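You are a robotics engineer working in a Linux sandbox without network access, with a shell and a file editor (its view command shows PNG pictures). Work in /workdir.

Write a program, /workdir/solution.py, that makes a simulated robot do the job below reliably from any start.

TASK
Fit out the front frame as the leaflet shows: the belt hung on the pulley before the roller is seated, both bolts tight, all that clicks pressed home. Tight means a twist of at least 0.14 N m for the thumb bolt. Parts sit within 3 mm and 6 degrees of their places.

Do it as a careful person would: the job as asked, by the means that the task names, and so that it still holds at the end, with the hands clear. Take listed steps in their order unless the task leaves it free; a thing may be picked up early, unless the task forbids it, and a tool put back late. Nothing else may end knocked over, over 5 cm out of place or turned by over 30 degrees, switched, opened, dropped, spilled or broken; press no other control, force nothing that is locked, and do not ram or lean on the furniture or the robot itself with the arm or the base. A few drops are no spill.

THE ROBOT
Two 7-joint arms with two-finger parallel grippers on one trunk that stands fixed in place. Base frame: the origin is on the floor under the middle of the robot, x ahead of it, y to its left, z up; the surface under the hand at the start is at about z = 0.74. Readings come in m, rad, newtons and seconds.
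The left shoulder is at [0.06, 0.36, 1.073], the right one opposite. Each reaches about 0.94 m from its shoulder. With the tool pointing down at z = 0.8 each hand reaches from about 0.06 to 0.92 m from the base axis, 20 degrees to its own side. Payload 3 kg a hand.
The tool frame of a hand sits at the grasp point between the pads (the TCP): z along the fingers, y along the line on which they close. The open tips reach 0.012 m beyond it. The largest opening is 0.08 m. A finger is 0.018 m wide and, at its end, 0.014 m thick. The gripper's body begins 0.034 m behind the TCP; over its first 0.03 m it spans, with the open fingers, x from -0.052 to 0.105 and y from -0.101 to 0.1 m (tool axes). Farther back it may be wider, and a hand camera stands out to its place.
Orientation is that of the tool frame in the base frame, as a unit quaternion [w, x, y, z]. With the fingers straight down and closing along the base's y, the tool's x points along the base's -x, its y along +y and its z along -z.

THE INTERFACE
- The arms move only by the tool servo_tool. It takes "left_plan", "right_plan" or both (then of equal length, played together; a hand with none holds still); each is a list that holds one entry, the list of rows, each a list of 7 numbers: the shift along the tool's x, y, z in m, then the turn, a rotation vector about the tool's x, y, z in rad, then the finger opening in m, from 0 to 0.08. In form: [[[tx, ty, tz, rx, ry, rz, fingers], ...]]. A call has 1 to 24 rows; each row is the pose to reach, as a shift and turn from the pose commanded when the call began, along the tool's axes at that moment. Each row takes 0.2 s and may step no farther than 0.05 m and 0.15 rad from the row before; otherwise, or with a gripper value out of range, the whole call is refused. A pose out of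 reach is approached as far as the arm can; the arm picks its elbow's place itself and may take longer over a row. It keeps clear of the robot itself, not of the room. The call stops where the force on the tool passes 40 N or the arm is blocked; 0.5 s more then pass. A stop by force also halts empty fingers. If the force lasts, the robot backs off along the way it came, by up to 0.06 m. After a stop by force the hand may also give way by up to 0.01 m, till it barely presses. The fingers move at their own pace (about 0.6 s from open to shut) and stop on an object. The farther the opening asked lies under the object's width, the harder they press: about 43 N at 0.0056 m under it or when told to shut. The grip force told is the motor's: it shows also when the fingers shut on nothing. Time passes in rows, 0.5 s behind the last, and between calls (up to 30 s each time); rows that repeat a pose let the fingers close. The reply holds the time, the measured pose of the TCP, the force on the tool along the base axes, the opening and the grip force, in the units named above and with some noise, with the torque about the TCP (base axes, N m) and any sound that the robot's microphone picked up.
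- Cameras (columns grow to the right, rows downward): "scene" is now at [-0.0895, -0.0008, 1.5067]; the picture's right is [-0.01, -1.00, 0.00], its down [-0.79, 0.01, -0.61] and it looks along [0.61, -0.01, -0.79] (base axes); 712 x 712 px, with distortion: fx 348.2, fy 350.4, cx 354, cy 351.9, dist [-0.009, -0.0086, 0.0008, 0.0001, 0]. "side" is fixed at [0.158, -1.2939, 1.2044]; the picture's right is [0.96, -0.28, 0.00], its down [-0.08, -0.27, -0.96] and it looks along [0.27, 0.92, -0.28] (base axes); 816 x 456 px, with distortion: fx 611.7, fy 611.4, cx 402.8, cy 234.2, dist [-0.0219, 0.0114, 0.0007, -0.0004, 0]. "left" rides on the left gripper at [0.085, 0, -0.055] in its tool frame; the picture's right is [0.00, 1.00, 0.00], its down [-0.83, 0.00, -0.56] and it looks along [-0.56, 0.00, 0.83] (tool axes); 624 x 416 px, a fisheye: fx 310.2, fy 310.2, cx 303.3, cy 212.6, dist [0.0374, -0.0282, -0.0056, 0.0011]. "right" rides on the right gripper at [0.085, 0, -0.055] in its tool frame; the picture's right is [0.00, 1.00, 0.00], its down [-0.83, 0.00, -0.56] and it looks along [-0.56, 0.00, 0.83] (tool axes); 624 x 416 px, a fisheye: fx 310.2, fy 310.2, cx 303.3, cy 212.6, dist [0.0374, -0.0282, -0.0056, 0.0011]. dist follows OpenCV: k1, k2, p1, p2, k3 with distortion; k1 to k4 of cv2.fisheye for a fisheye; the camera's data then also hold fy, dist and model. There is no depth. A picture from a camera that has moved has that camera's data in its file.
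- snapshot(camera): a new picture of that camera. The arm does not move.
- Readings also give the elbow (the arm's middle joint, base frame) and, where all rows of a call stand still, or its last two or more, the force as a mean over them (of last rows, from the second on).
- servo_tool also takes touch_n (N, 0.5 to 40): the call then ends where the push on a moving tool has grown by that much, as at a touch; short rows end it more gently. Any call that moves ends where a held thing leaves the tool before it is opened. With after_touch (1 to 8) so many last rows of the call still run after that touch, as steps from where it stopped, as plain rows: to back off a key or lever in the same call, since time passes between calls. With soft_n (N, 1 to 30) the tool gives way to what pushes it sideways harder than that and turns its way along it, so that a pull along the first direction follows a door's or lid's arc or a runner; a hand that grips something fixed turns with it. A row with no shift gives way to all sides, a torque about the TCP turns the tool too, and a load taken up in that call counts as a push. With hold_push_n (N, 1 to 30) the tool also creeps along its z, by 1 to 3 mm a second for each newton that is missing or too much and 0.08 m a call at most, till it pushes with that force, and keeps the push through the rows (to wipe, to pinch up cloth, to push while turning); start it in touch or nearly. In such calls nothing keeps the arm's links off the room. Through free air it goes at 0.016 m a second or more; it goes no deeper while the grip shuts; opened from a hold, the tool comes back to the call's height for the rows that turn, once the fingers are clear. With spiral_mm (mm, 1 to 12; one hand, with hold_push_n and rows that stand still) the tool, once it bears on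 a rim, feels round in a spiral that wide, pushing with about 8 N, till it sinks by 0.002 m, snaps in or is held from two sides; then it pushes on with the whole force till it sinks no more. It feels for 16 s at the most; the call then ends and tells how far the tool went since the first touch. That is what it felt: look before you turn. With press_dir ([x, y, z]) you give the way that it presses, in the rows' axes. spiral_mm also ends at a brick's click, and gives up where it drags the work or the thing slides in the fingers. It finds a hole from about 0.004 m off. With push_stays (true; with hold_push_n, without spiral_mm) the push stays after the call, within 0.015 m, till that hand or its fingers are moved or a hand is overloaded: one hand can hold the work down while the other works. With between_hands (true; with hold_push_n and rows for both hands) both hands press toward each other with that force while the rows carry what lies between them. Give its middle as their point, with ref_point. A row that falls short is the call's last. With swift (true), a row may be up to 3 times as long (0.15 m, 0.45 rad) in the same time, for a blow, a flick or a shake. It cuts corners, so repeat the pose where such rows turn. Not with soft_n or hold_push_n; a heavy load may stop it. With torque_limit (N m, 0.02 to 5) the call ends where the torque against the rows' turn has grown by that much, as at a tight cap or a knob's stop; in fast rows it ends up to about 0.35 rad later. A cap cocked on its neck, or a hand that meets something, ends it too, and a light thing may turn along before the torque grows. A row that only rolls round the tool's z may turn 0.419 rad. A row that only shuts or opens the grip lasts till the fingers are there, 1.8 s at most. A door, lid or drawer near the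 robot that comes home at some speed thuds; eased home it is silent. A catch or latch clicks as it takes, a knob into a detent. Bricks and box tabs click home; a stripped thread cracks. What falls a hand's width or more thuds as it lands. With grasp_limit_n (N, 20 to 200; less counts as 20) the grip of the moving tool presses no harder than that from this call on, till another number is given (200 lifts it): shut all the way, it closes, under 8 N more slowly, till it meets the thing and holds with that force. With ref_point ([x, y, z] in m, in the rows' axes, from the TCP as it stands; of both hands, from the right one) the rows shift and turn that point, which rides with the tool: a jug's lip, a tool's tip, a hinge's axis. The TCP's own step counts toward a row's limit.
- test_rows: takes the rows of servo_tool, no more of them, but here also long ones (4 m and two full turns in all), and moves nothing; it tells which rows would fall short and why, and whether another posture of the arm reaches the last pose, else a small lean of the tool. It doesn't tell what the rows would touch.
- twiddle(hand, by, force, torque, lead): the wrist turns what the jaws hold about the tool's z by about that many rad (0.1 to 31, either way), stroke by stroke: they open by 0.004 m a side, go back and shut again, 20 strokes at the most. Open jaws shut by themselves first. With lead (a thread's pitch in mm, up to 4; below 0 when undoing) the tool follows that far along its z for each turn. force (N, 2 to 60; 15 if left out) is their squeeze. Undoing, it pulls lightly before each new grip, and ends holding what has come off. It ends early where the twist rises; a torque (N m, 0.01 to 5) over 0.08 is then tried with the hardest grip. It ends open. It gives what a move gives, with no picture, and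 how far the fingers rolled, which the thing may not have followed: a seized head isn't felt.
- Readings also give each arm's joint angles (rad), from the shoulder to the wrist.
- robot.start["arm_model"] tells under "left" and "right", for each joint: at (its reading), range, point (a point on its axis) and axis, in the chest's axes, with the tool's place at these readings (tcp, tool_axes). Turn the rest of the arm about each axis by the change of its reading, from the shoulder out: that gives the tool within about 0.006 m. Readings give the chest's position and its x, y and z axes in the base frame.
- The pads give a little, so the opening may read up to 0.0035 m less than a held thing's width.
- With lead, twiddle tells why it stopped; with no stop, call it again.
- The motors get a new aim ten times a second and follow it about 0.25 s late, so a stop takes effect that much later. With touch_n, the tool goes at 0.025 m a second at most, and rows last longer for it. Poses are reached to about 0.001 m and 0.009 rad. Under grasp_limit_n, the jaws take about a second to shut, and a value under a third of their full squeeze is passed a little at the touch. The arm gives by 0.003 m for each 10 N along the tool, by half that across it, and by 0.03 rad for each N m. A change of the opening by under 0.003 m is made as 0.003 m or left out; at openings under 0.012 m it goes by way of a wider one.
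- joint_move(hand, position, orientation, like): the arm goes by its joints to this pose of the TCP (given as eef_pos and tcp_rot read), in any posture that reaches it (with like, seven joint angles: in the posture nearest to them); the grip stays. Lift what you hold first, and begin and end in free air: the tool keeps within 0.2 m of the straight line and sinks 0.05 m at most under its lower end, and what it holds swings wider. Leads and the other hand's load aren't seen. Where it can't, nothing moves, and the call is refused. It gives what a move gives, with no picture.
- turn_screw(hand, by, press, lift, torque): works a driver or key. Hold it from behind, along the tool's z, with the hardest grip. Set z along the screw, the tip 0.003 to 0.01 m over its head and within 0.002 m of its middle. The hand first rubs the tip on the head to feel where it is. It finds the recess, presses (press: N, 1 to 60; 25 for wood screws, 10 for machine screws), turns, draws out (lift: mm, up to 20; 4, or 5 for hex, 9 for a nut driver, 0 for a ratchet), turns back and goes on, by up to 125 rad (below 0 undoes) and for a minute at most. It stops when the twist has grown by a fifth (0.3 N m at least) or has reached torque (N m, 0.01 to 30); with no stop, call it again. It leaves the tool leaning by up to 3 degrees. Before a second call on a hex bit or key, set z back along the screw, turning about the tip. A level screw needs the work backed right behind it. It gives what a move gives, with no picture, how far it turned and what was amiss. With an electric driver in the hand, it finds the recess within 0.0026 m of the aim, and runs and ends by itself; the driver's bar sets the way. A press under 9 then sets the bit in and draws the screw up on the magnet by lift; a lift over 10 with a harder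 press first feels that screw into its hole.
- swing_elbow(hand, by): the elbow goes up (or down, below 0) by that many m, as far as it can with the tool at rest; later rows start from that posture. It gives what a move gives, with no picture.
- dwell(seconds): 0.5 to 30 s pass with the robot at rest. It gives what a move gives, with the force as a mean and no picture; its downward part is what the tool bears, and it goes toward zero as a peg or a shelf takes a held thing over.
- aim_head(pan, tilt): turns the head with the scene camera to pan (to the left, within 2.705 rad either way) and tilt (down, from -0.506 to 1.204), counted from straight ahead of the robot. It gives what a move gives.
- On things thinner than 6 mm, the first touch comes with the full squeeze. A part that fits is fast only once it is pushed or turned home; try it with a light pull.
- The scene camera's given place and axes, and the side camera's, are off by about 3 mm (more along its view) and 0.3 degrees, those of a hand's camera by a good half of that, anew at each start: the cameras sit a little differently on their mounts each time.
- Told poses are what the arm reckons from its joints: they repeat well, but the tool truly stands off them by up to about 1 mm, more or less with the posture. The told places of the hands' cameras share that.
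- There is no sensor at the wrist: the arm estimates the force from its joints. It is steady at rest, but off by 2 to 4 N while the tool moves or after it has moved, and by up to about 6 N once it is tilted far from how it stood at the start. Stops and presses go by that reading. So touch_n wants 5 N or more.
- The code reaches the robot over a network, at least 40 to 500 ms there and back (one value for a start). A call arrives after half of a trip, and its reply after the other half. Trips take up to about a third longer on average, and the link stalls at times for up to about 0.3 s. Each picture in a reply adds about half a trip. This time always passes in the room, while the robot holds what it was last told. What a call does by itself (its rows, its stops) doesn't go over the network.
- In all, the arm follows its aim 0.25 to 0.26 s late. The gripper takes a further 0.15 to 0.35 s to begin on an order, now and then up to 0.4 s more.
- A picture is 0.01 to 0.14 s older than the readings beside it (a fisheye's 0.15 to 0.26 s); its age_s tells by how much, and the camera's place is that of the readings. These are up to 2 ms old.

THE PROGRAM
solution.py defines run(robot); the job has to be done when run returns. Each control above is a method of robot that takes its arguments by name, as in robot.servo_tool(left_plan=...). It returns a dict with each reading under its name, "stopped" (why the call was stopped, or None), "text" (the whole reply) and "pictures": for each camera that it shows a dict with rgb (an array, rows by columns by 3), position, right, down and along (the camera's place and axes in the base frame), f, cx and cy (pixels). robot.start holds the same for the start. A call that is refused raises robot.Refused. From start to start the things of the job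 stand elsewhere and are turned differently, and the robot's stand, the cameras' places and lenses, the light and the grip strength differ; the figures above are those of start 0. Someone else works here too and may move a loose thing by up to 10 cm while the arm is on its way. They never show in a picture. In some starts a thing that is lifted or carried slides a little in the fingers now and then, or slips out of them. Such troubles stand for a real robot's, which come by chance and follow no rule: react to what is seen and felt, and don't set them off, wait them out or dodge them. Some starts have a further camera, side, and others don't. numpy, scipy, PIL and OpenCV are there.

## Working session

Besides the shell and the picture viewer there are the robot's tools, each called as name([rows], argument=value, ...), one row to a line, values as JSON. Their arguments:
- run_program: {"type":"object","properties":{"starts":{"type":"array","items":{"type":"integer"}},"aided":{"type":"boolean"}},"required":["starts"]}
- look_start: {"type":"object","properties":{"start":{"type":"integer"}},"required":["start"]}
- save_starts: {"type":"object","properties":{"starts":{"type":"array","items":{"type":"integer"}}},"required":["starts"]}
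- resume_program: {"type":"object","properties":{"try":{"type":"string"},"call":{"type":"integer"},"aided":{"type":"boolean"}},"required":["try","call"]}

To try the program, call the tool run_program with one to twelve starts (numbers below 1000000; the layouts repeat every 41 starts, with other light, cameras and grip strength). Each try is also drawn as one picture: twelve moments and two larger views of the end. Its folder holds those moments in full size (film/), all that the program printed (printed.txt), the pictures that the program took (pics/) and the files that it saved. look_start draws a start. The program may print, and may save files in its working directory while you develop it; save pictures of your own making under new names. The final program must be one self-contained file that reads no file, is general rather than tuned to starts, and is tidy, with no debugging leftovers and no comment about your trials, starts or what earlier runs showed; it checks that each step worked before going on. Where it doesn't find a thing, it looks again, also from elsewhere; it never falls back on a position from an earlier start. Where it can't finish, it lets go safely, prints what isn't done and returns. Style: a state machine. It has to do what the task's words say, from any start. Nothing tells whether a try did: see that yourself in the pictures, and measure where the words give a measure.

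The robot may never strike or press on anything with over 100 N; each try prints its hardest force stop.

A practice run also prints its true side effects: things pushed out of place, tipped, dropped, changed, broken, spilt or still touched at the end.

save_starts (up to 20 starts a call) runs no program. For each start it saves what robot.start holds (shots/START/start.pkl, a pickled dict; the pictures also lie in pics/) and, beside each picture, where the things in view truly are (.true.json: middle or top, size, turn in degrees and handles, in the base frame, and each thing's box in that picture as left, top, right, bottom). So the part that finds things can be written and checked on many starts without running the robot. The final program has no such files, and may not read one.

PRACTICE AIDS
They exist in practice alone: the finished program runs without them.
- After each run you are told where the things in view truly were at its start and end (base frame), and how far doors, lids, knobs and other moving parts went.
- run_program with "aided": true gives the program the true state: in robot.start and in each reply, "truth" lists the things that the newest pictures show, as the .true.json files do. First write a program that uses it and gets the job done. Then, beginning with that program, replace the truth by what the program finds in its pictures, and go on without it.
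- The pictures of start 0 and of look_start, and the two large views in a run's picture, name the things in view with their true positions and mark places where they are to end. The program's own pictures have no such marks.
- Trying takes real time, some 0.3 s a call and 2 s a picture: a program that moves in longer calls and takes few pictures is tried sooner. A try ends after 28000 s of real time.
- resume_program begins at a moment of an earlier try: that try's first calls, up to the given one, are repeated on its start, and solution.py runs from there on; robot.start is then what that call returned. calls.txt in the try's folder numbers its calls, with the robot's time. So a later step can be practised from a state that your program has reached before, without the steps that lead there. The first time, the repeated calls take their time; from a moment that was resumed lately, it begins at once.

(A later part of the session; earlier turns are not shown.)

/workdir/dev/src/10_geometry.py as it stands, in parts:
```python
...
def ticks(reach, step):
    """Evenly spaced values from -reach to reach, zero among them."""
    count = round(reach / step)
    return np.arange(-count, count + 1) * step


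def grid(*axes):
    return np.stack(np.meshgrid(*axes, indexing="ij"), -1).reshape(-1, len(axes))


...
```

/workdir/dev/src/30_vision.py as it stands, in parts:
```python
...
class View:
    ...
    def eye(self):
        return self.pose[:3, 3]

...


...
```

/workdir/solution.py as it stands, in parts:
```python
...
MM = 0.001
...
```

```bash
        if paint not in self.painted:
            colour = np.array(paint.colour, np.float32)
            light = np.clip(self.shades @ colour / (colour @ colour), paint.darkest, paint.brightest)
            miss = ((self.shades - light[..., None] * colour) ** 2) @ np.ones(3, np.float32)
            self.painted[paint] = np.exp(-0.5 * miss / (0.07 + 0.25 * colour.std() * light) ** 2)
        return self.painted[paint]

    @cached_property
    def grain(self):
        """At each pixel the doubled direction across the edge there, the longer the clearer the edge is."""
        smooth = cv2.GaussianBlur(np.sqrt(self.rgb + 20), (0, 0), 1.0)
        du, dv = cv2.Sobel(smooth, -1, 1, 0), cv2.Sobel(smooth, -1, 0, 1)
        uu, vv, uv = [a @ np.ones(3, np.float32) for a in (du * du, dv * dv, du * dv)]
        noise = 12 * np.percentile((uu + vv)[self.usable > 0], 25) + 0.3
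        return (np.dstack([uu - vv, 2 * uv]) / (uu + vv + noise)[..., None]).astype(np.float32)

    def edge_offsets(self, pixels, normals, reach):
        """How far across each expected edge the picture shows one, and how clearly."""
        steps = ticks(reach + 1.5, 0.5)
        spots = (pixels[:, None, None] + steps[:, None, None] * normals[:, None, None]
                 + ticks(2, 1)[:, None] * (normals[:, ::-1] * (1, -1))[:, None, None])
        profile = self.sample(self.rgb, spots).mean(2)
        slope = np.linalg.norm(profile[:, 4:] - profile[:, :-4], axis=2)
        before, here, after, steps = slope[:, :-2], slope[:, 1:-1], slope[:, 2:], steps[3:-3]
        peaks = np.sqrt(np.maximum(here - 4, 0)) * (here >= before) * (here > after)
        best = np.arange(len(pixels)), (peaks * np.exp(-0.5 * (steps / (0.6 * reach)) ** 2)).argmax(1)
        bend = np.minimum(before[best] - 2 * here[best] + after[best], -1e-6)
        offsets = steps[best[1]] + np.clip(0.25 * (before[best] - after[best]) / bend, -0.5, 0.5)
        return offsets, (peaks[best] > 2) * np.minimum(here[best] / 25, 1)


class Sight:
    """What a view should show of a body: its lines, its painted inside and a rim around it, in its own axes."""

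    def __init__(self, view, body, others, paint=None):
        self.view, self.paint, shape = view, paint, body.shape
        pixel = view.pixel_size(body.centre)
        eye = apply(body.back, view.eye)
        spacing = 2 ** round(np.log2(max(2.5 * pixel, shape.radius / 60) / MM)) * MM
        points, tangents = shape.outline(eye, spacing)
        plain = np.abs((unit(points - eye) * tangents).sum(1)) < 0.93
        seen = plain & view.shows(apply(body.pose, points), others)
        self.points, self.tangents = points[seen], tangents[seen]
        self.share = seen.sum() / max(plain.sum(), 1)
        self.weight = self.share ** 2 / pixel * MM if seen.sum() > 5 else 0
        self.inside = self.around = np.zeros((0, 3))
        if paint and self.weight:
            self.spread(body, others, eye, pixel)

    def spread(self, body, others, eye, pixel):
        painted = Shape(*[s for s in body.shape.massive if s.painted])
        steps = np.linspace(-1, 1, 44) * (painted.radius + 4 * pixel + 2 * MM)
        plane = apply(pose(painted.centre, swing(Z, unit(eye - painted.centre))), grid(steps, steps, 0))
        rays = unit(plane - eye)
        depth = painted.hit(eye, rays, -0.7 * MM)
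        inside = (eye + rays * np.minimum(depth, 9)[:, None])[depth < 9]
        for mark in (s for s in body.shape.solids if s.flat):
            inside = inside[mark.distance(inside) > 1.5 * MM]
        near, far = (np.isfinite(body.shape.hit(eye, rays, k * (pixel + 0.5 * MM))) for k in (1, 2.5))
        kept = [p[view.shows(apply(body.pose, p), others)] for p in (inside, plane[far & ~near])]
        self.inside, self.around = (p[::len(p) // 70 + 1] for p in kept)

    def scores(self, poses):
        """How well the picture agrees with the body at each of some poses that are turned much alike:
        up to 1 for its lines and up to 1 more for its paint."""
        view, every = self.view, len(self.points) // 400 + 1
        points, middle = self.points[::every], poses[len(poses) // 2]
        u, v = view.across(apply(middle, points), self.tangents[::every] @ middle[:3, :3].T)[1].T
        grain = view.sample(view.grain, view.project(apply_each(poses, points)))
        total = (grain[..., 0] @ (u * u - v * v) + grain[..., 1] @ (2 * u * v)) / len(points)
        for spots, worth in (self.inside, 1), (self.around, -0.5):
            if len(spots):
                total += worth * view.sample(view.paint(self.paint), view.project(apply_each(poses, spots))).mean(1)
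        return total if len(self.inside) else 2 * total


def sights_of(body, views, others, paint=None):
    """The best few sights of a body."""
    def promise(view):
        return view.shows(apply(body.pose, body.shape.skin[::7]), []).mean() / view.pixel_size(body.centre)

    sights = []
    for view in sorted(views, key=promise, reverse=True):
        if sum(s.share for s in sights) < 2.5 and promise(view):
            sights.append(Sight(view, body, others, paint))
    return [s for s in sights if s.weight]


def agreement(sights, poses):
    if not sights:
        return np.zeros(len(poses))
    return np.average([s.scores(poses) for s in sights], 0, [s.weight for s in sights])


def best_shift(sights, place, shifts):
    """The shift of a body that the pictures agree with most: that pose and its score."""
    poses = np.tile(place, (len(shifts), 1, 1))
    poses[:, :3, 3] += shifts
    scores = agreement(sights, poses)
    return poses[scores.argmax()], scores.max()


def spread_of(shift_mm, turn_deg):
    """The covariance of a pose from the standard deviations of its shifts and turns."""
    return np.diag(np.r_[np.broadcast_to(shift_mm, 3) * MM, np.broadcast_to(turn_deg, 3) * DEG] ** 2)


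def fit(sights, place, spread, axes, reaches=(4, 3, 2.5, 2, 2)):
    """Pull the lines of a body onto the edges in the pictures. Its freedom to move is given as a covariance
    in some axes. Returns its new pose, the step taken in those axes, and the covariance that is left."""
    step, stiffness, own = np.zeros(6), np.linalg.inv(spread), inverse(axes) @ place
    for reach in reaches:
        normal, pull = stiffness.copy(), -stiffness @ step
        for sight in sights:
            view, points = sight.view, apply(place, sight.points)
            pixels, normals = view.across(points, sight.tangents @ place[:3, :3].T)
            offsets, weights = view.edge_offsets(pixels, normals, reach)
            weights = weights / (1 + (4 * offsets / reach) ** 2) / (1 + len(points) / 200)
            slopes = np.stack([((view.project(points + 1e-5 * axis) - pixels) * normals).sum(1) / 1e-5
                               for axis in axes[:3, :3].T], 1)
            slopes = np.c_[slopes, np.cross(apply(inverse(axes), points), slopes)]
            normal += slopes.T @ (slopes * weights[:, None])
            pull += slopes.T @ (weights * offsets)
        step += np.linalg.solve(normal, pull)
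        place = axes @ pose(step[:3], step[3:]) @ own
    return place, step, np.linalg.inv(normal)


class Camera:
    """Learns from the frame's edges in each picture where the bench stands and how the camera sits."""

    PLAY = spread_of(0.4, 0.08)     # what is left unexplained from one posture to the next

    def __init__(self, bench, bench_spread, mount_spread):
        self.bench, self.mount = bench, np.eye(4)
        self.spread = np.block([[bench_spread, np.zeros((6, 6))], [np.zeros((6, 6)), mount_spread]])

    def expect(self, view):
        view.pose = inverse(self.bench) @ view.told @ self.mount

    def register(self, view, others):
        """Give the view its pose in the bench axes. Returns the pose of the robot's base in them."""
        self.expect(view)
        lever = adjoint(view.pose)
        effect = np.hstack([np.eye(6), -lever])
        before = effect @ self.spread @ effect.T + lever @ self.PLAY @ lever.T
        sights, start = sights_of(Body(FRAME, np.eye(4)), [view], others), np.eye(4)
        doubt = np.sqrt(before[0, 0] + before[1, 1])
        if sights and doubt > 2 * MM:
            steps = ticks(2.5 * doubt, max(1 * MM, doubt / 6))
            start, _ = best_shift(sights, start, grid(steps, steps, 0))
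        reaches = (6, 5, 4, 3, 2.5, 2, 2) if doubt > 2 * MM else (4, 3, 2.5, 2)
        place, _, after = fit(sights, start, before, np.eye(4), reaches)
        gain = self.spread @ effect.T @ np.linalg.inv(before)
        change = gain @ np.r_[place[:3, 3], rotvec(place)]
        self.spread -= gain @ (before - after) @ gain.T
        self.bench, self.mount = self.bench @ pose(change[:3], change[3:6]), self.mount @ pose(change[6:9], change[9:])
        view.pose = inverse(place) @ view.pose
        view.dbg = (doubt, place, agreement(sights, [np.eye(4)])[0], sum(len(s.points) for s in sights))  #DBG
        return view.pose @ inverse(view.told @ self.mount)
EOF
cat > lib.py <<'EOF'
import glob,json,time,pickle,geo,sys
from geo import save,tile
for _f in sorted(glob.glob('/workdir/dev/src/*.py')): exec(compile(open(_f).read(),_f,'exec'))
np.set_printoptions(precision=2,suppress=True,linewidth=170)
def loadview(f):
    v=View(geo.load(f)); v.name=f; return v
def p6(T): return np.round(np.r_[T[:3,3]/MM,rotvec(T)/DEG],2)
def overlay(v,bodies,k=1,crop=None,gain=1.0,size=None,mask=True,others=()):
    im=v.rgb*gain
    if mask: im=im*(0.6+0.4*v.usable[...,None])+(1-v.usable[...,None])*np.array([40,0,40])
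    im=cv2.resize((255*np.clip(im/255,0,1)**0.8).astype(np.uint8),None,fx=k,fy=k,interpolation=cv2.INTER_CUBIC)
    for b in bodies:
        sp=2**round(np.log2(v.pixel_size(b.centre if crop is None else np.array(crop))*6/k/MM))*MM
        P=apply(b.pose,b.shape.outline(apply(b.back,v.eye),sp)[0]); P=P[~hidden(v.eye,P,[o for o in bodies if o is not b],0.0001)]
        for u in v.project(P):
            cv2.circle(im,tuple(np.round(((u+.5)*k-.5)*16).astype(int).tolist()),9,(255,255,0),-1,cv2.LINE_AA,4)
    if crop is not None:
        u=np.clip((v.project(np.array(crop))*k).astype(int),0,np.array(im.shape[1::-1])); w,h=size or (400,400)
        im=np.pad(im,((h,h),(w,w),(0,0)))[u[1]+h//2:u[1]+h//2+h,u[0]+w//2:u[0]+w//2+w]
    return im[::-1,::-1].copy() if v.fisheye else im.copy()
def shot_truth(s):
    T={}
    for f in glob.glob(f'/workdir/shots/{s%41}/pics/*.true.json'):
        j=json.load(open(f)); j=j if isinstance(j,list) else j['things']
        for t in j: T[(t['name'],round(t['centre'][1],3))]=t
    T=list(T.values()); r=[t for t in T if 'roller' in t['name']][0]['centre']
    return np.array([r[0]+.187,r[1],.74]),T
EOF
mv src/40_hand.py /tmp/40_hand.py
cat > t5.py <<'EOF'
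from lib import *
ims=[]
for run in ('004','005'):
  for h in ('left','right'):
    cam=Camera(pose([.506,-.01,.74],[0,0,.01]),spread_of((7,7,1),(.08,.08,.8)),spread_of((1.5,1.5,3),.2))
    for i,f in enumerate(geo.pics(run,h)[1:22:2]):
        t=time.time(); v=loadview(f)
        tool=v.told@inverse(pose([.085,0,-.055])@pose(turn=-np.arcsin(.559)*Y)@pose(turn=np.pi/2*Z))
        fi,bo=gripper(80); v.pose=v.told@cam.mount; v.blind(fi.solids+bo.solids[:1],tool)
        cam.register(v,[Body(STANDS,np.eye(4)),Body(ROLLER.shape,ROLLER.stands[0])])
        print(f[-14:],round(v.dbg[0]/MM,1),p6(v.dbg[1]),round(v.dbg[2],2),v.dbg[3],p6(cam.bench),p6(cam.mount),round(time.time()-t,2))
        if run=='005' and i in (0,3,5): ims.append(overlay(v,[Body(FRAME,np.eye(4)),Body(STANDS,np.eye(4)),Body(ROLLER.shape,ROLLER.stands[0])],1.4))
tile(ims,'/tmp/a.png',2)
EOF
OMP_NUM_THREADS=1 python3 t5.py
```

```text
s/054_left.png 10.3 [-7.56 -7.66 -2.19 -0.06 -0.06 -0.54] 1.42 1640 [498.41 -17.03 739.75  -0.    -0.01   0.08] [ 0.32  0.45 -1.96  0.04  0.05 -0.03] 0.3
s/058_left.png 1.4 [ 0.06  0.24  0.64  0.02  0.15 -0.03] 1.35 672 [499.14 -17.01 739.78   0.    -0.     0.1 ] [ 0.31  0.53 -1.71 -0.08  0.05 -0.07] 0.06
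s/063_left.png 1.0 [-0.15  0.76 -1.34  0.11  0.01 -0.01] 1.51 844 [498.81 -16.95 739.76  -0.02   0.     0.09] [ 0.3   0.29 -2.14 -0.08 -0.01 -0.07] 0.06
s/067_left.png 1.0 [ 0.88  0.94 -0.    0.01 -0.02  0.07] 1.35 417 [498.7  -16.56 739.76  -0.01  -0.    -0.06] [ 0.27  0.34 -2.19 -0.09 -0.    0.09] 0.05
s/072_left.png 2.8 [ 1.3   1.27 -0.7  -0.07  0.05 -0.07] 1.13 873 [500.04 -16.6  739.48  -0.01   0.01  -0.13] [ 0.1   1.84 -1.67 -0.06  0.01  0.15] 0.07
s/076_left.png 1.3 [-2.1   0.89 -0.96  0.12  0.15 -0.08] 1.37 1001 [500.12 -15.95 739.74   0.02   0.    -0.12] [ 0.56  1.83 -2.12 -0.11  0.08  0.14] 0.06
s/081_left.png 1.3 [-0.71 -0.47 -0.02  0.01  0.02  0.07] 1.31 587 [499.92 -16.32 739.21   0.01   0.    -0.1 ] [ 0.21  1.63 -1.58 -0.1   0.07  0.13] 0.06
s/086_left.png 1.0 [ 0.34 -0.14  0.21  0.   -0.03 -0.01] 1.16 60 [499.95 -16.33 739.15   0.02   0.    -0.09] [ 0.22  1.61 -1.51 -0.09  0.07  0.13] 0.04
s/091_left.png 1.1 [0. 0. 0. 0. 0. 0.] 0.0 0 [499.95 -16.33 739.15   0.02   0.    -0.09] [ 0.22  1.61 -1.51 -0.09  0.07  0.13] 0.03
s/095_left.png 1.0 [-0.85  0.61 -1.13  0.09  0.01 -0.04] 1.32 314 [500.03 -16.31 739.2    0.    -0.    -0.05] [ 0.25  1.66 -1.61 -0.09  0.04  0.08] 0.05
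s/100_left.png 0.9 [ 0.02  0.   -0.2   0.01 -0.02 -0.02] 1.4 272 [500.03 -16.3  739.25  -0.    -0.    -0.06] [ 0.27  1.7  -1.68 -0.08  0.04  0.08] 0.05
/003_right.png 10.3 [-7.62 -2.75 -0.78  0.13  0.07 -0.34] 1.35 1624 [499.05 -13.35 739.89   0.02   0.     0.25] [ 0.15  0.36 -0.74 -0.06 -0.09 -0.03] 0.14
/008_right.png 1.3 [ 0.79 -1.12 -0.09  0.02  0.14 -0.  ] 1.47 702 [500.13 -14.13 739.8    0.01   0.01   0.13] [ 0.2   0.25 -0.95 -0.18 -0.15  0.07] 0.06
/012_right.png 1.0 [-0.01 -0.3  -0.6  -0.09 -0.01 -0.05] 1.51 882 [499.97 -14.05 739.8    0.01   0.02   0.1 ] [ 0.2   0.14 -1.09 -0.17 -0.11  0.08] 0.06
/017_right.png 1.0 [-0.52  0.56  0.39  0.02  0.01  0.01] 1.34 482 [500.02 -13.86 739.8    0.     0.03   0.01] [ 0.19  0.16 -0.98 -0.15 -0.12  0.18] 0.06
/022_right.png 2.8 [-0.95  0.4   0.09  0.05  0.09 -0.04] 1.11 934 [499.39 -14.07 739.83   0.02   0.05   0.01] [-0.1  -0.31 -1.12 -0.13 -0.12  0.16] 0.09
/026_right.png 1.3 [-0.17 -0.23 -0.11 -0.03 -0.01  0.03] 1.47 1094 [499.43 -14.15 739.87   0.01   0.05   0.01] [-0.15 -0.3  -1.17 -0.14 -0.12  0.16] 0.06
/031_right.png 1.2 [ 0.5   0.26  0.42  0.03 -0.04  0.06] 1.53 639 [499.61 -14.21 740.06   0.01   0.04   0.03] [-0.28 -0.18 -1.24 -0.15 -0.13  0.15] 0.05
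/036_right.png 1.0 [ 0.06  0.51  0.12  0.02 -0.01  0.01] 1.45 69 [499.75 -14.16 740.02   0.01   0.04  -0.02] [-0.29 -0.16 -1.2  -0.15 -0.14  0.19] 0.04
/041_right.png 1.1 [-0.65 -0.04 -0.52 -0.03  0.05  0.02] 0.69 34 [499.8  -14.2  740.02   0.01   0.04  -0.04] [-0.32 -0.16 -1.22 -0.17 -0.15  0.22] 0.04
/045_right.png 1.0 [-0.29  0.34  0.5   0.03 -0.03  0.03] 1.28 331 [499.86 -14.2  740.05  -0.     0.04  -0.05] [-0.31 -0.06 -1.22 -0.15 -0.16  0.23] 0.05
/050_right.png 0.9 [ 1.09  0.44  0.28  0.03 -0.04 -0.01] 1.27 270 [499.79 -14.24 740.42   0.     0.03   0.01] [-0.47  0.   -1.58 -0.16 -0.14  0.18] 0.05
s/084_left.png 10.3 [-6.32 -3.44 -0.84  0.03 -0.01 -0.64] 1.07 1645 [499.99 -13.45 739.9    0.01  -0.01  -0.02] [ 0.16  0.31 -0.64  0.   -0.01 -0.05] 0.13
s/091_left.png 1.4 [ 0.59 -0.39  0.45 -0.02  0.09 -0.02] 0.71 635 [500.83 -13.69 739.88  -0.    -0.01  -0.04] [ 0.18  0.34 -0.41 -0.09 -0.02 -0.04] 0.05
s/098_left.png 1.0 [-0.19  0.41  0.16  0.01  0.07 -0.11] 1.05 840 [500.94 -13.45 739.89   0.     0.    -0.12] [ 0.17  0.35 -0.38 -0.14 -0.01 -0.02] 0.06
s/106_left.png 1.0 [-0.36 -0.15 -0.32  0.02  0.05 -0.01] 0.75 414 [500.98 -13.59 739.91   0.     0.    -0.08] [ 0.17  0.3  -0.46 -0.16 -0.02 -0.06] 0.05
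s/113_left.png 2.8 [-2.2  -5.41 -1.09 -0.01  0.13 -0.16] 1.06 892 [498.96 -15.56 740.56  -0.05  -0.03  -0.01] [-1.54 -1.56 -2.35 -0.17  0.09 -0.12] 0.08
s/120_left.png 1.3 [-1.9   0.07 -0.71  0.06  0.13 -0.1 ] 1.28 1044 [498.8  -15.23 740.55  -0.04  -0.04  -0.01] [-1.41 -1.79 -2.6  -0.2   0.16 -0.12] 0.06
s/127_left.png 1.3 [ 0.04 -0.6   0.27 -0.06 -0.03  0.04] 0.62 584 [498.83 -15.45 740.36  -0.05  -0.05  -0.  ] [-1.51 -1.86 -2.32 -0.22  0.15 -0.11] 0.06
s/134_left.png 1.0 [-0.08 -1.88  0.43 -0.08 -0.01 -0.03] 1.15 71 [499.39 -15.64 740.23  -0.05  -0.04   0.17] [-1.45 -1.74 -2.14 -0.22  0.18 -0.28] 0.04
s/141_left.png 1.1 [-0.15  0.03 -0.17  0.01  0.01 -0.  ] 1.04 37 [499.4  -15.63 740.23  -0.05  -0.04   0.17] [-1.44 -1.74 -2.15 -0.22  0.18 -0.28] 0.04
s/148_left.png 1.0 [ 1.34 -0.07 -0.17  0.01 -0.05  0.03] 1.21 324 [499.15 -15.64 740.07  -0.05  -0.05   0.09] [-1.34 -1.97 -2.05 -0.23  0.16 -0.21] 0.05
s/155_left.png 1.0 [ 0.59 -0.36 -0.24  0.01  0.01  0.01] 0.95 259 [499.11 -15.66 740.25  -0.06  -0.04   0.06] [-1.16 -1.95 -2.24 -0.24  0.12 -0.19] 0.05
/005_right.png 10.3 [-7.96 -5.37 -2.06 -0.07  0.03 -0.65] 1.23 1628 [498.4  -14.78 739.79  -0.    -0.    -0.04] [ 0.22  0.44 -1.62 -0.03  0.06 -0.02] 0.13
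/012_right.png 1.4 [ 0.65  0.24  0.29 -0.01  0.2  -0.04] 1.3 718 [499.44 -14.58 739.74  -0.     0.02  -0.06] [ 0.23  0.29 -1.58 -0.2   0.07 -0.02] 0.05
/019_right.png 1.0 [ 0.32  0.24 -0.3  -0.04 -0.01 -0.03] 1.45 881 [499.43 -14.37 739.73   0.     0.02  -0.05] [ 0.23  0.22 -1.64 -0.2   0.11 -0.04] 0.06
/027_right.png 1.0 [ 0.07 -0.15  0.17 -0.    0.   -0.02] 1.26 491 [499.41 -14.43 739.73  -0.01   0.03  -0.04] [ 0.23  0.26 -1.59 -0.19  0.1  -0.06] 0.05
/034_right.png 2.8 [-0.28  0.86  0.18 -0.03  0.07  0.03] 1.01 950 [498.84 -14.08 739.92  -0.02   0.04  -0.01] [ 0.64 -0.24 -1.91 -0.21  0.09 -0.09] 0.08
/041_right.png 1.3 [ 0.42 -0.79 -0.39 -0.06 -0.04 -0.03] 1.34 1086 [499.17 -14.27 740.17  -0.02   0.03  -0.02] [ 0.42  0.01 -2.11 -0.23  0.1  -0.08] 0.06
/049_right.png 1.3 [ 0.06 -0.27  0.13 -0.01  0.03  0.  ] 1.4 637 [499.17 -14.38 740.32  -0.02   0.04  -0.03] [ 0.31  0.   -2.24 -0.23  0.1  -0.07] 0.06
/056_right.png 1.0 [-0.15 -0.02 -0.04  0.    0.01  0.  ] 1.3 56 [499.16 -14.38 740.34  -0.02   0.04  -0.03] [ 0.32  0.02 -2.26 -0.23  0.1  -0.07] 0.04
/064_right.png 1.1 [ 0.05 -0.05 -0.02 -0.   -0.   -0.01] 0.85 30 [499.16 -14.38 740.35  -0.02   0.04  -0.02] [ 0.32  0.02 -2.26 -0.23  0.1  -0.07] 0.04
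/071_right.png 1.0 [ 0.1   0.2   0.63  0.03 -0.03  0.01] 1.15 335 [499.17 -14.4  740.34  -0.04   0.04  -0.02] [ 0.34  0.08 -2.23 -0.22  0.09 -0.08] 0.05
/079_right.png 0.9 [-0.07  0.39  0.23  0.02  0.    0.03] 1.1 282 [499.1  -14.38 740.36  -0.04   0.04   0.  ] [ 0.29  0.05 -2.24 -0.23  0.09 -0.1 ] 0.05
```

View /tmp/a.png

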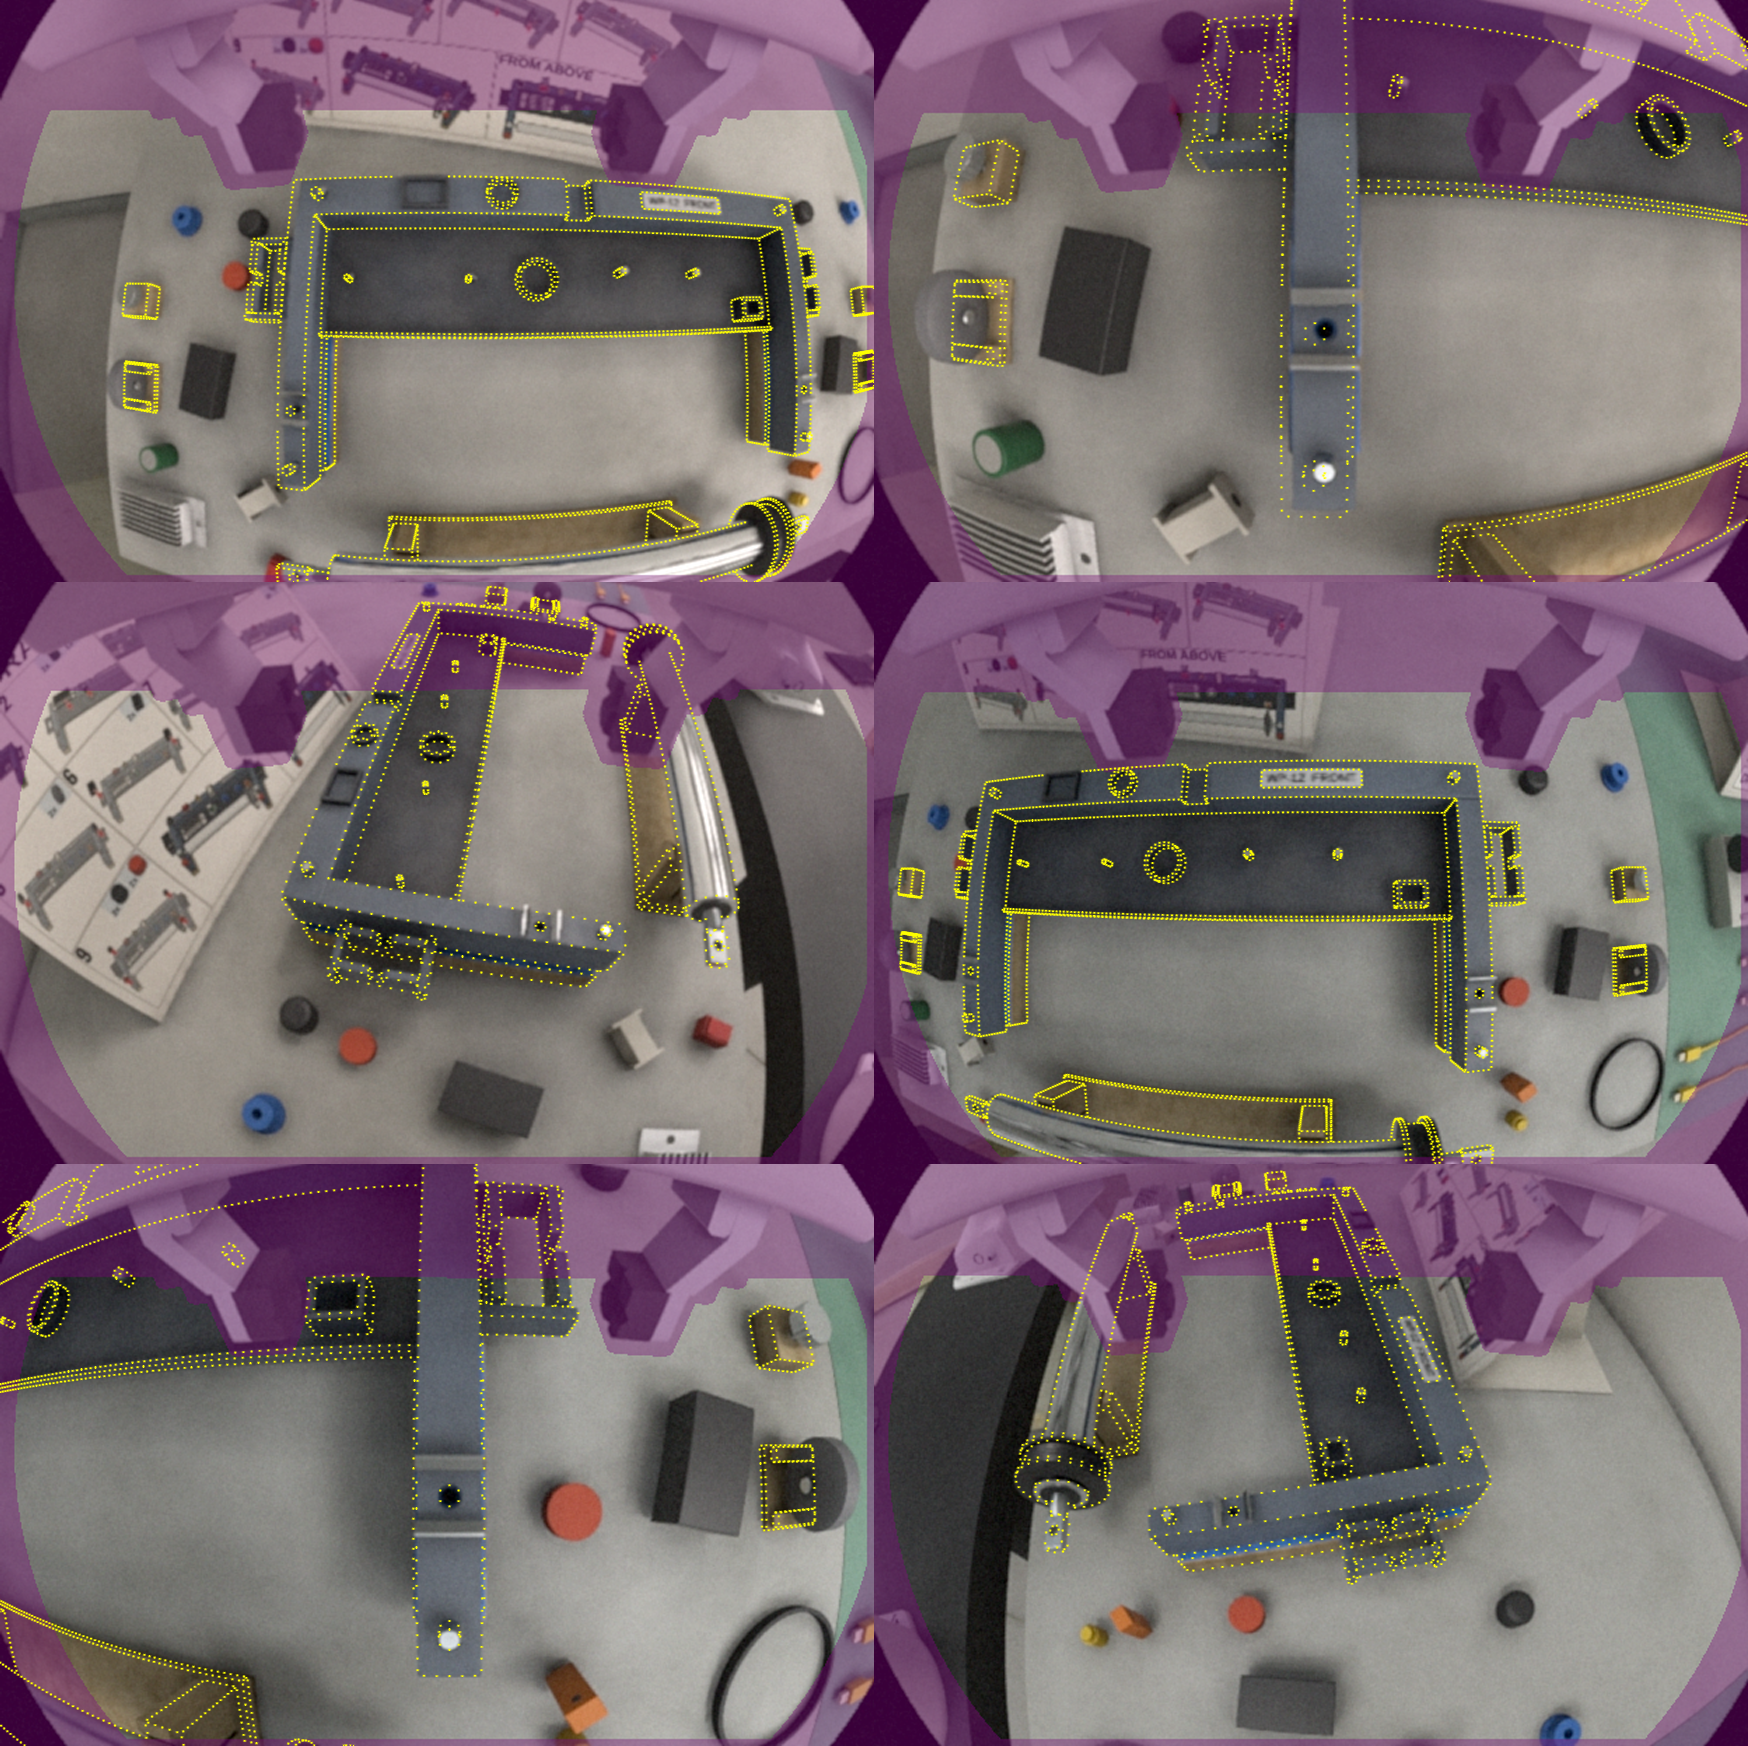

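```bash
cd /workdir/dev; python3 - <<'EOF'
s=open('src/30_vision.py').read()
s=s.replace('''        if sights and doubt > 2 * MM:
            steps = ticks(2.5 * doubt, max(1 * MM, doubt / 6))
            start, _ = best_shift(sights, start, grid(steps, steps, 0))
        reaches = (6, 5, 4, 3, 2.5, 2, 2) if doubt > 2 * MM else (4, 3, 2.5, 2)
        place, _, after = fit(sights, start, before, np.eye(4), reaches)
''','''        steps = ticks(2.5 * doubt, 0.25 * MM + doubt / 6)
        start, _ = best_shift(sights, start, grid(steps, steps, 0))
        place, _, after = fit(sights, start, before, np.eye(4), (6, 5, 4, 3, 2.5, 2, 2))
''')
open('src/30_vision.py','w').write(s)
EOF
sed -i "s/for run in ('004','005')/for run in ('005',)/; s/for h in ('left','right')/for h in ('left',)/; s/\[1:22:2\]/[1:22]/; s/i in (0,3,5)/i in (1,2,6,12)/; s/fi.solids+bo.solids\[:1\]/fi.solids/" t5.py; OMP_NUM_THREADS=1 python3 t5.py
```

```text
s/084_left.png 10.3 [-6.24 -3.55 -0.96  0.03 -0.   -0.66] 1.07 1645 [500.1  -13.56 739.89   0.01  -0.    -0.03] [ 0.16  0.31 -0.74 -0.   -0.01 -0.05] 0.2
s/088_left.png 1.4 [ 0.7  -3.68  0.13 -0.02  0.1  -0.1 ] 1.24 1343 [500.89 -16.49 739.84  -0.03   0.    -0.18] [ 0.3   0.2  -0.57 -0.11 -0.15  0.01] 0.08
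s/091_left.png 1.0 [ 1.55  0.25 -1.05 -0.06 -0.1  -0.07] 1.13 644 [501.37 -16.15 739.7   -0.05  -0.01  -0.26] [ 0.29  0.1  -0.96 -0.12 -0.11  0.06] 0.05
s/095_left.png 1.0 [ 0.36 -1.12 -1.64  0.07  0.09 -0.07] 1.35 798 [503.82 -16.78 739.76  -0.05   0.    -0.2 ] [ 0.31  2.23 -1.   -0.19 -0.14 -0.03] 0.06
s/098_left.png 0.9 [-0.49 -0.3  -1.35  0.02  0.04  0.  ] 1.32 846 [503.02 -17.16 739.83  -0.1    0.01  -0.14] [ 0.3   1.51 -1.56 -0.2  -0.18 -0.1 ] 0.06
s/102_left.png 0.9 [ 0.15  0.09 -1.04  0.02 -0.03  0.03] 1.47 681 [502.61 -17.27 739.8   -0.14   0.01  -0.13] [ 0.33  1.15 -1.75 -0.19 -0.22 -0.1 ] 0.05
s/106_left.png 0.9 [-0.52 -0.1  -0.52 -0.    0.05 -0.02] 1.17 667 [502.48 -17.35 739.82  -0.16   0.    -0.1 ] [ 0.31  0.94 -1.89 -0.22 -0.22 -0.14] 0.05
s/109_left.png 0.9 [-0.04 -0.55  0.01 -0.02  0.01 -0.06] 1.19 986 [502.59 -17.37 739.93  -0.15   0.    -0.09] [ 0.31  1.01 -2.02 -0.23 -0.21 -0.15] 0.06
s/113_left.png 2.3 [-4.33 -1.93  0.07  0.02  0.06 -0.09] 1.09 1307 [500.7  -16.36 740.23  -0.16  -0.01  -0.02] [ 1.38 -0.89 -3.03 -0.25 -0.16 -0.21] 0.07
s/116_left.png 1.1 [-0.96 -0.2  -0.04  0.02  0.08 -0.07] 1.22 997 [500.48 -16.26 740.23  -0.15   0.    -0.03] [ 1.43 -1.04 -3.14 -0.26 -0.14 -0.2 ] 0.06
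s/120_left.png 1.2 [-1.84 -0.08 -0.32  0.03  0.03 -0.06] 1.19 1691 [500.35 -16.01 740.23  -0.15  -0.04  -0.01] [ 1.67 -1.3  -3.27 -0.28 -0.12 -0.21] 0.08
s/124_left.png 1.1 [ 0.04  0.25 -0.38  0.04 -0.01 -0.06] 1.29 784 [500.37 -15.93 740.26  -0.14  -0.04  -0.01] [ 1.69 -1.22 -3.37 -0.27 -0.11 -0.21] 0.05
s/127_left.png 0.9 [-1.35  0.11 -0.08  0.02  0.01 -0.08] 1.25 595 [500.08 -16.11 739.92  -0.14  -0.04  -0.02] [ 1.36 -1.47 -3.13 -0.26 -0.09 -0.21] 0.05
s/131_left.png 1.1 [ 0.26 -0.16 -0.05 -0.01  0.01 -0.02] 1.26 1219 [500.04 -16.11 739.89  -0.14  -0.03  -0.04] [ 1.39 -1.52 -3.11 -0.26 -0.1  -0.2 ] 0.07
s/134_left.png 0.9 [-0.03  0.61 -0.15  0.03  0.01  0.02] 1.33 200 [499.95 -16.08 739.9   -0.14  -0.04  -0.07] [ 1.39 -1.54 -3.13 -0.27 -0.1  -0.17] 0.04
s/138_left.png 1.0 [-0.8   0.38 -0.22 -0.01  0.04 -0.01] 1.15 1307 [499.82 -15.99 739.71  -0.14  -0.04  -0.09] [ 1.51 -1.66 -2.95 -0.27 -0.11 -0.16] 0.07
s/141_left.png 1.0 [ 0.22  0.19 -0.06  0.01 -0.    0.02] 1.22 230 [499.8  -15.99 739.72  -0.14  -0.04  -0.09] [ 1.51 -1.66 -2.96 -0.27 -0.12 -0.15] 0.04
s/144_left.png 1.0 [ 0.24 -0.95 -0.34  0.02  0.    0.02] 1.5 89 [499.9  -16.06 739.65  -0.15  -0.04  -0.07] [ 1.61 -1.68 -2.88 -0.27 -0.14 -0.17] 0.03
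s/148_left.png 0.9 [ 0.39  0.    0.31 -0.01 -0.04 -0.02] 1.27 350 [499.85 -16.05 739.6   -0.15  -0.04  -0.09] [ 1.62 -1.73 -2.83 -0.27 -0.14 -0.15] 0.04
s/151_left.png 0.9 [-2.42 -2.42  0.    0.    0.    0.  ] 0.0 0 [499.96 -16.64 738.55  -0.11  -0.05  -0.  ] [ 0.9  -1.9  -1.85 -0.24 -0.08 -0.21] 0.02
s/155_left.png 0.9 [ 1.    0.68 -0.01 -0.   -0.02 -0.01] 1.33 264 [499.96 -16.55 738.8   -0.12  -0.05  -0.03] [ 0.91 -1.86 -2.11 -0.25 -0.08 -0.19] 0.04
```

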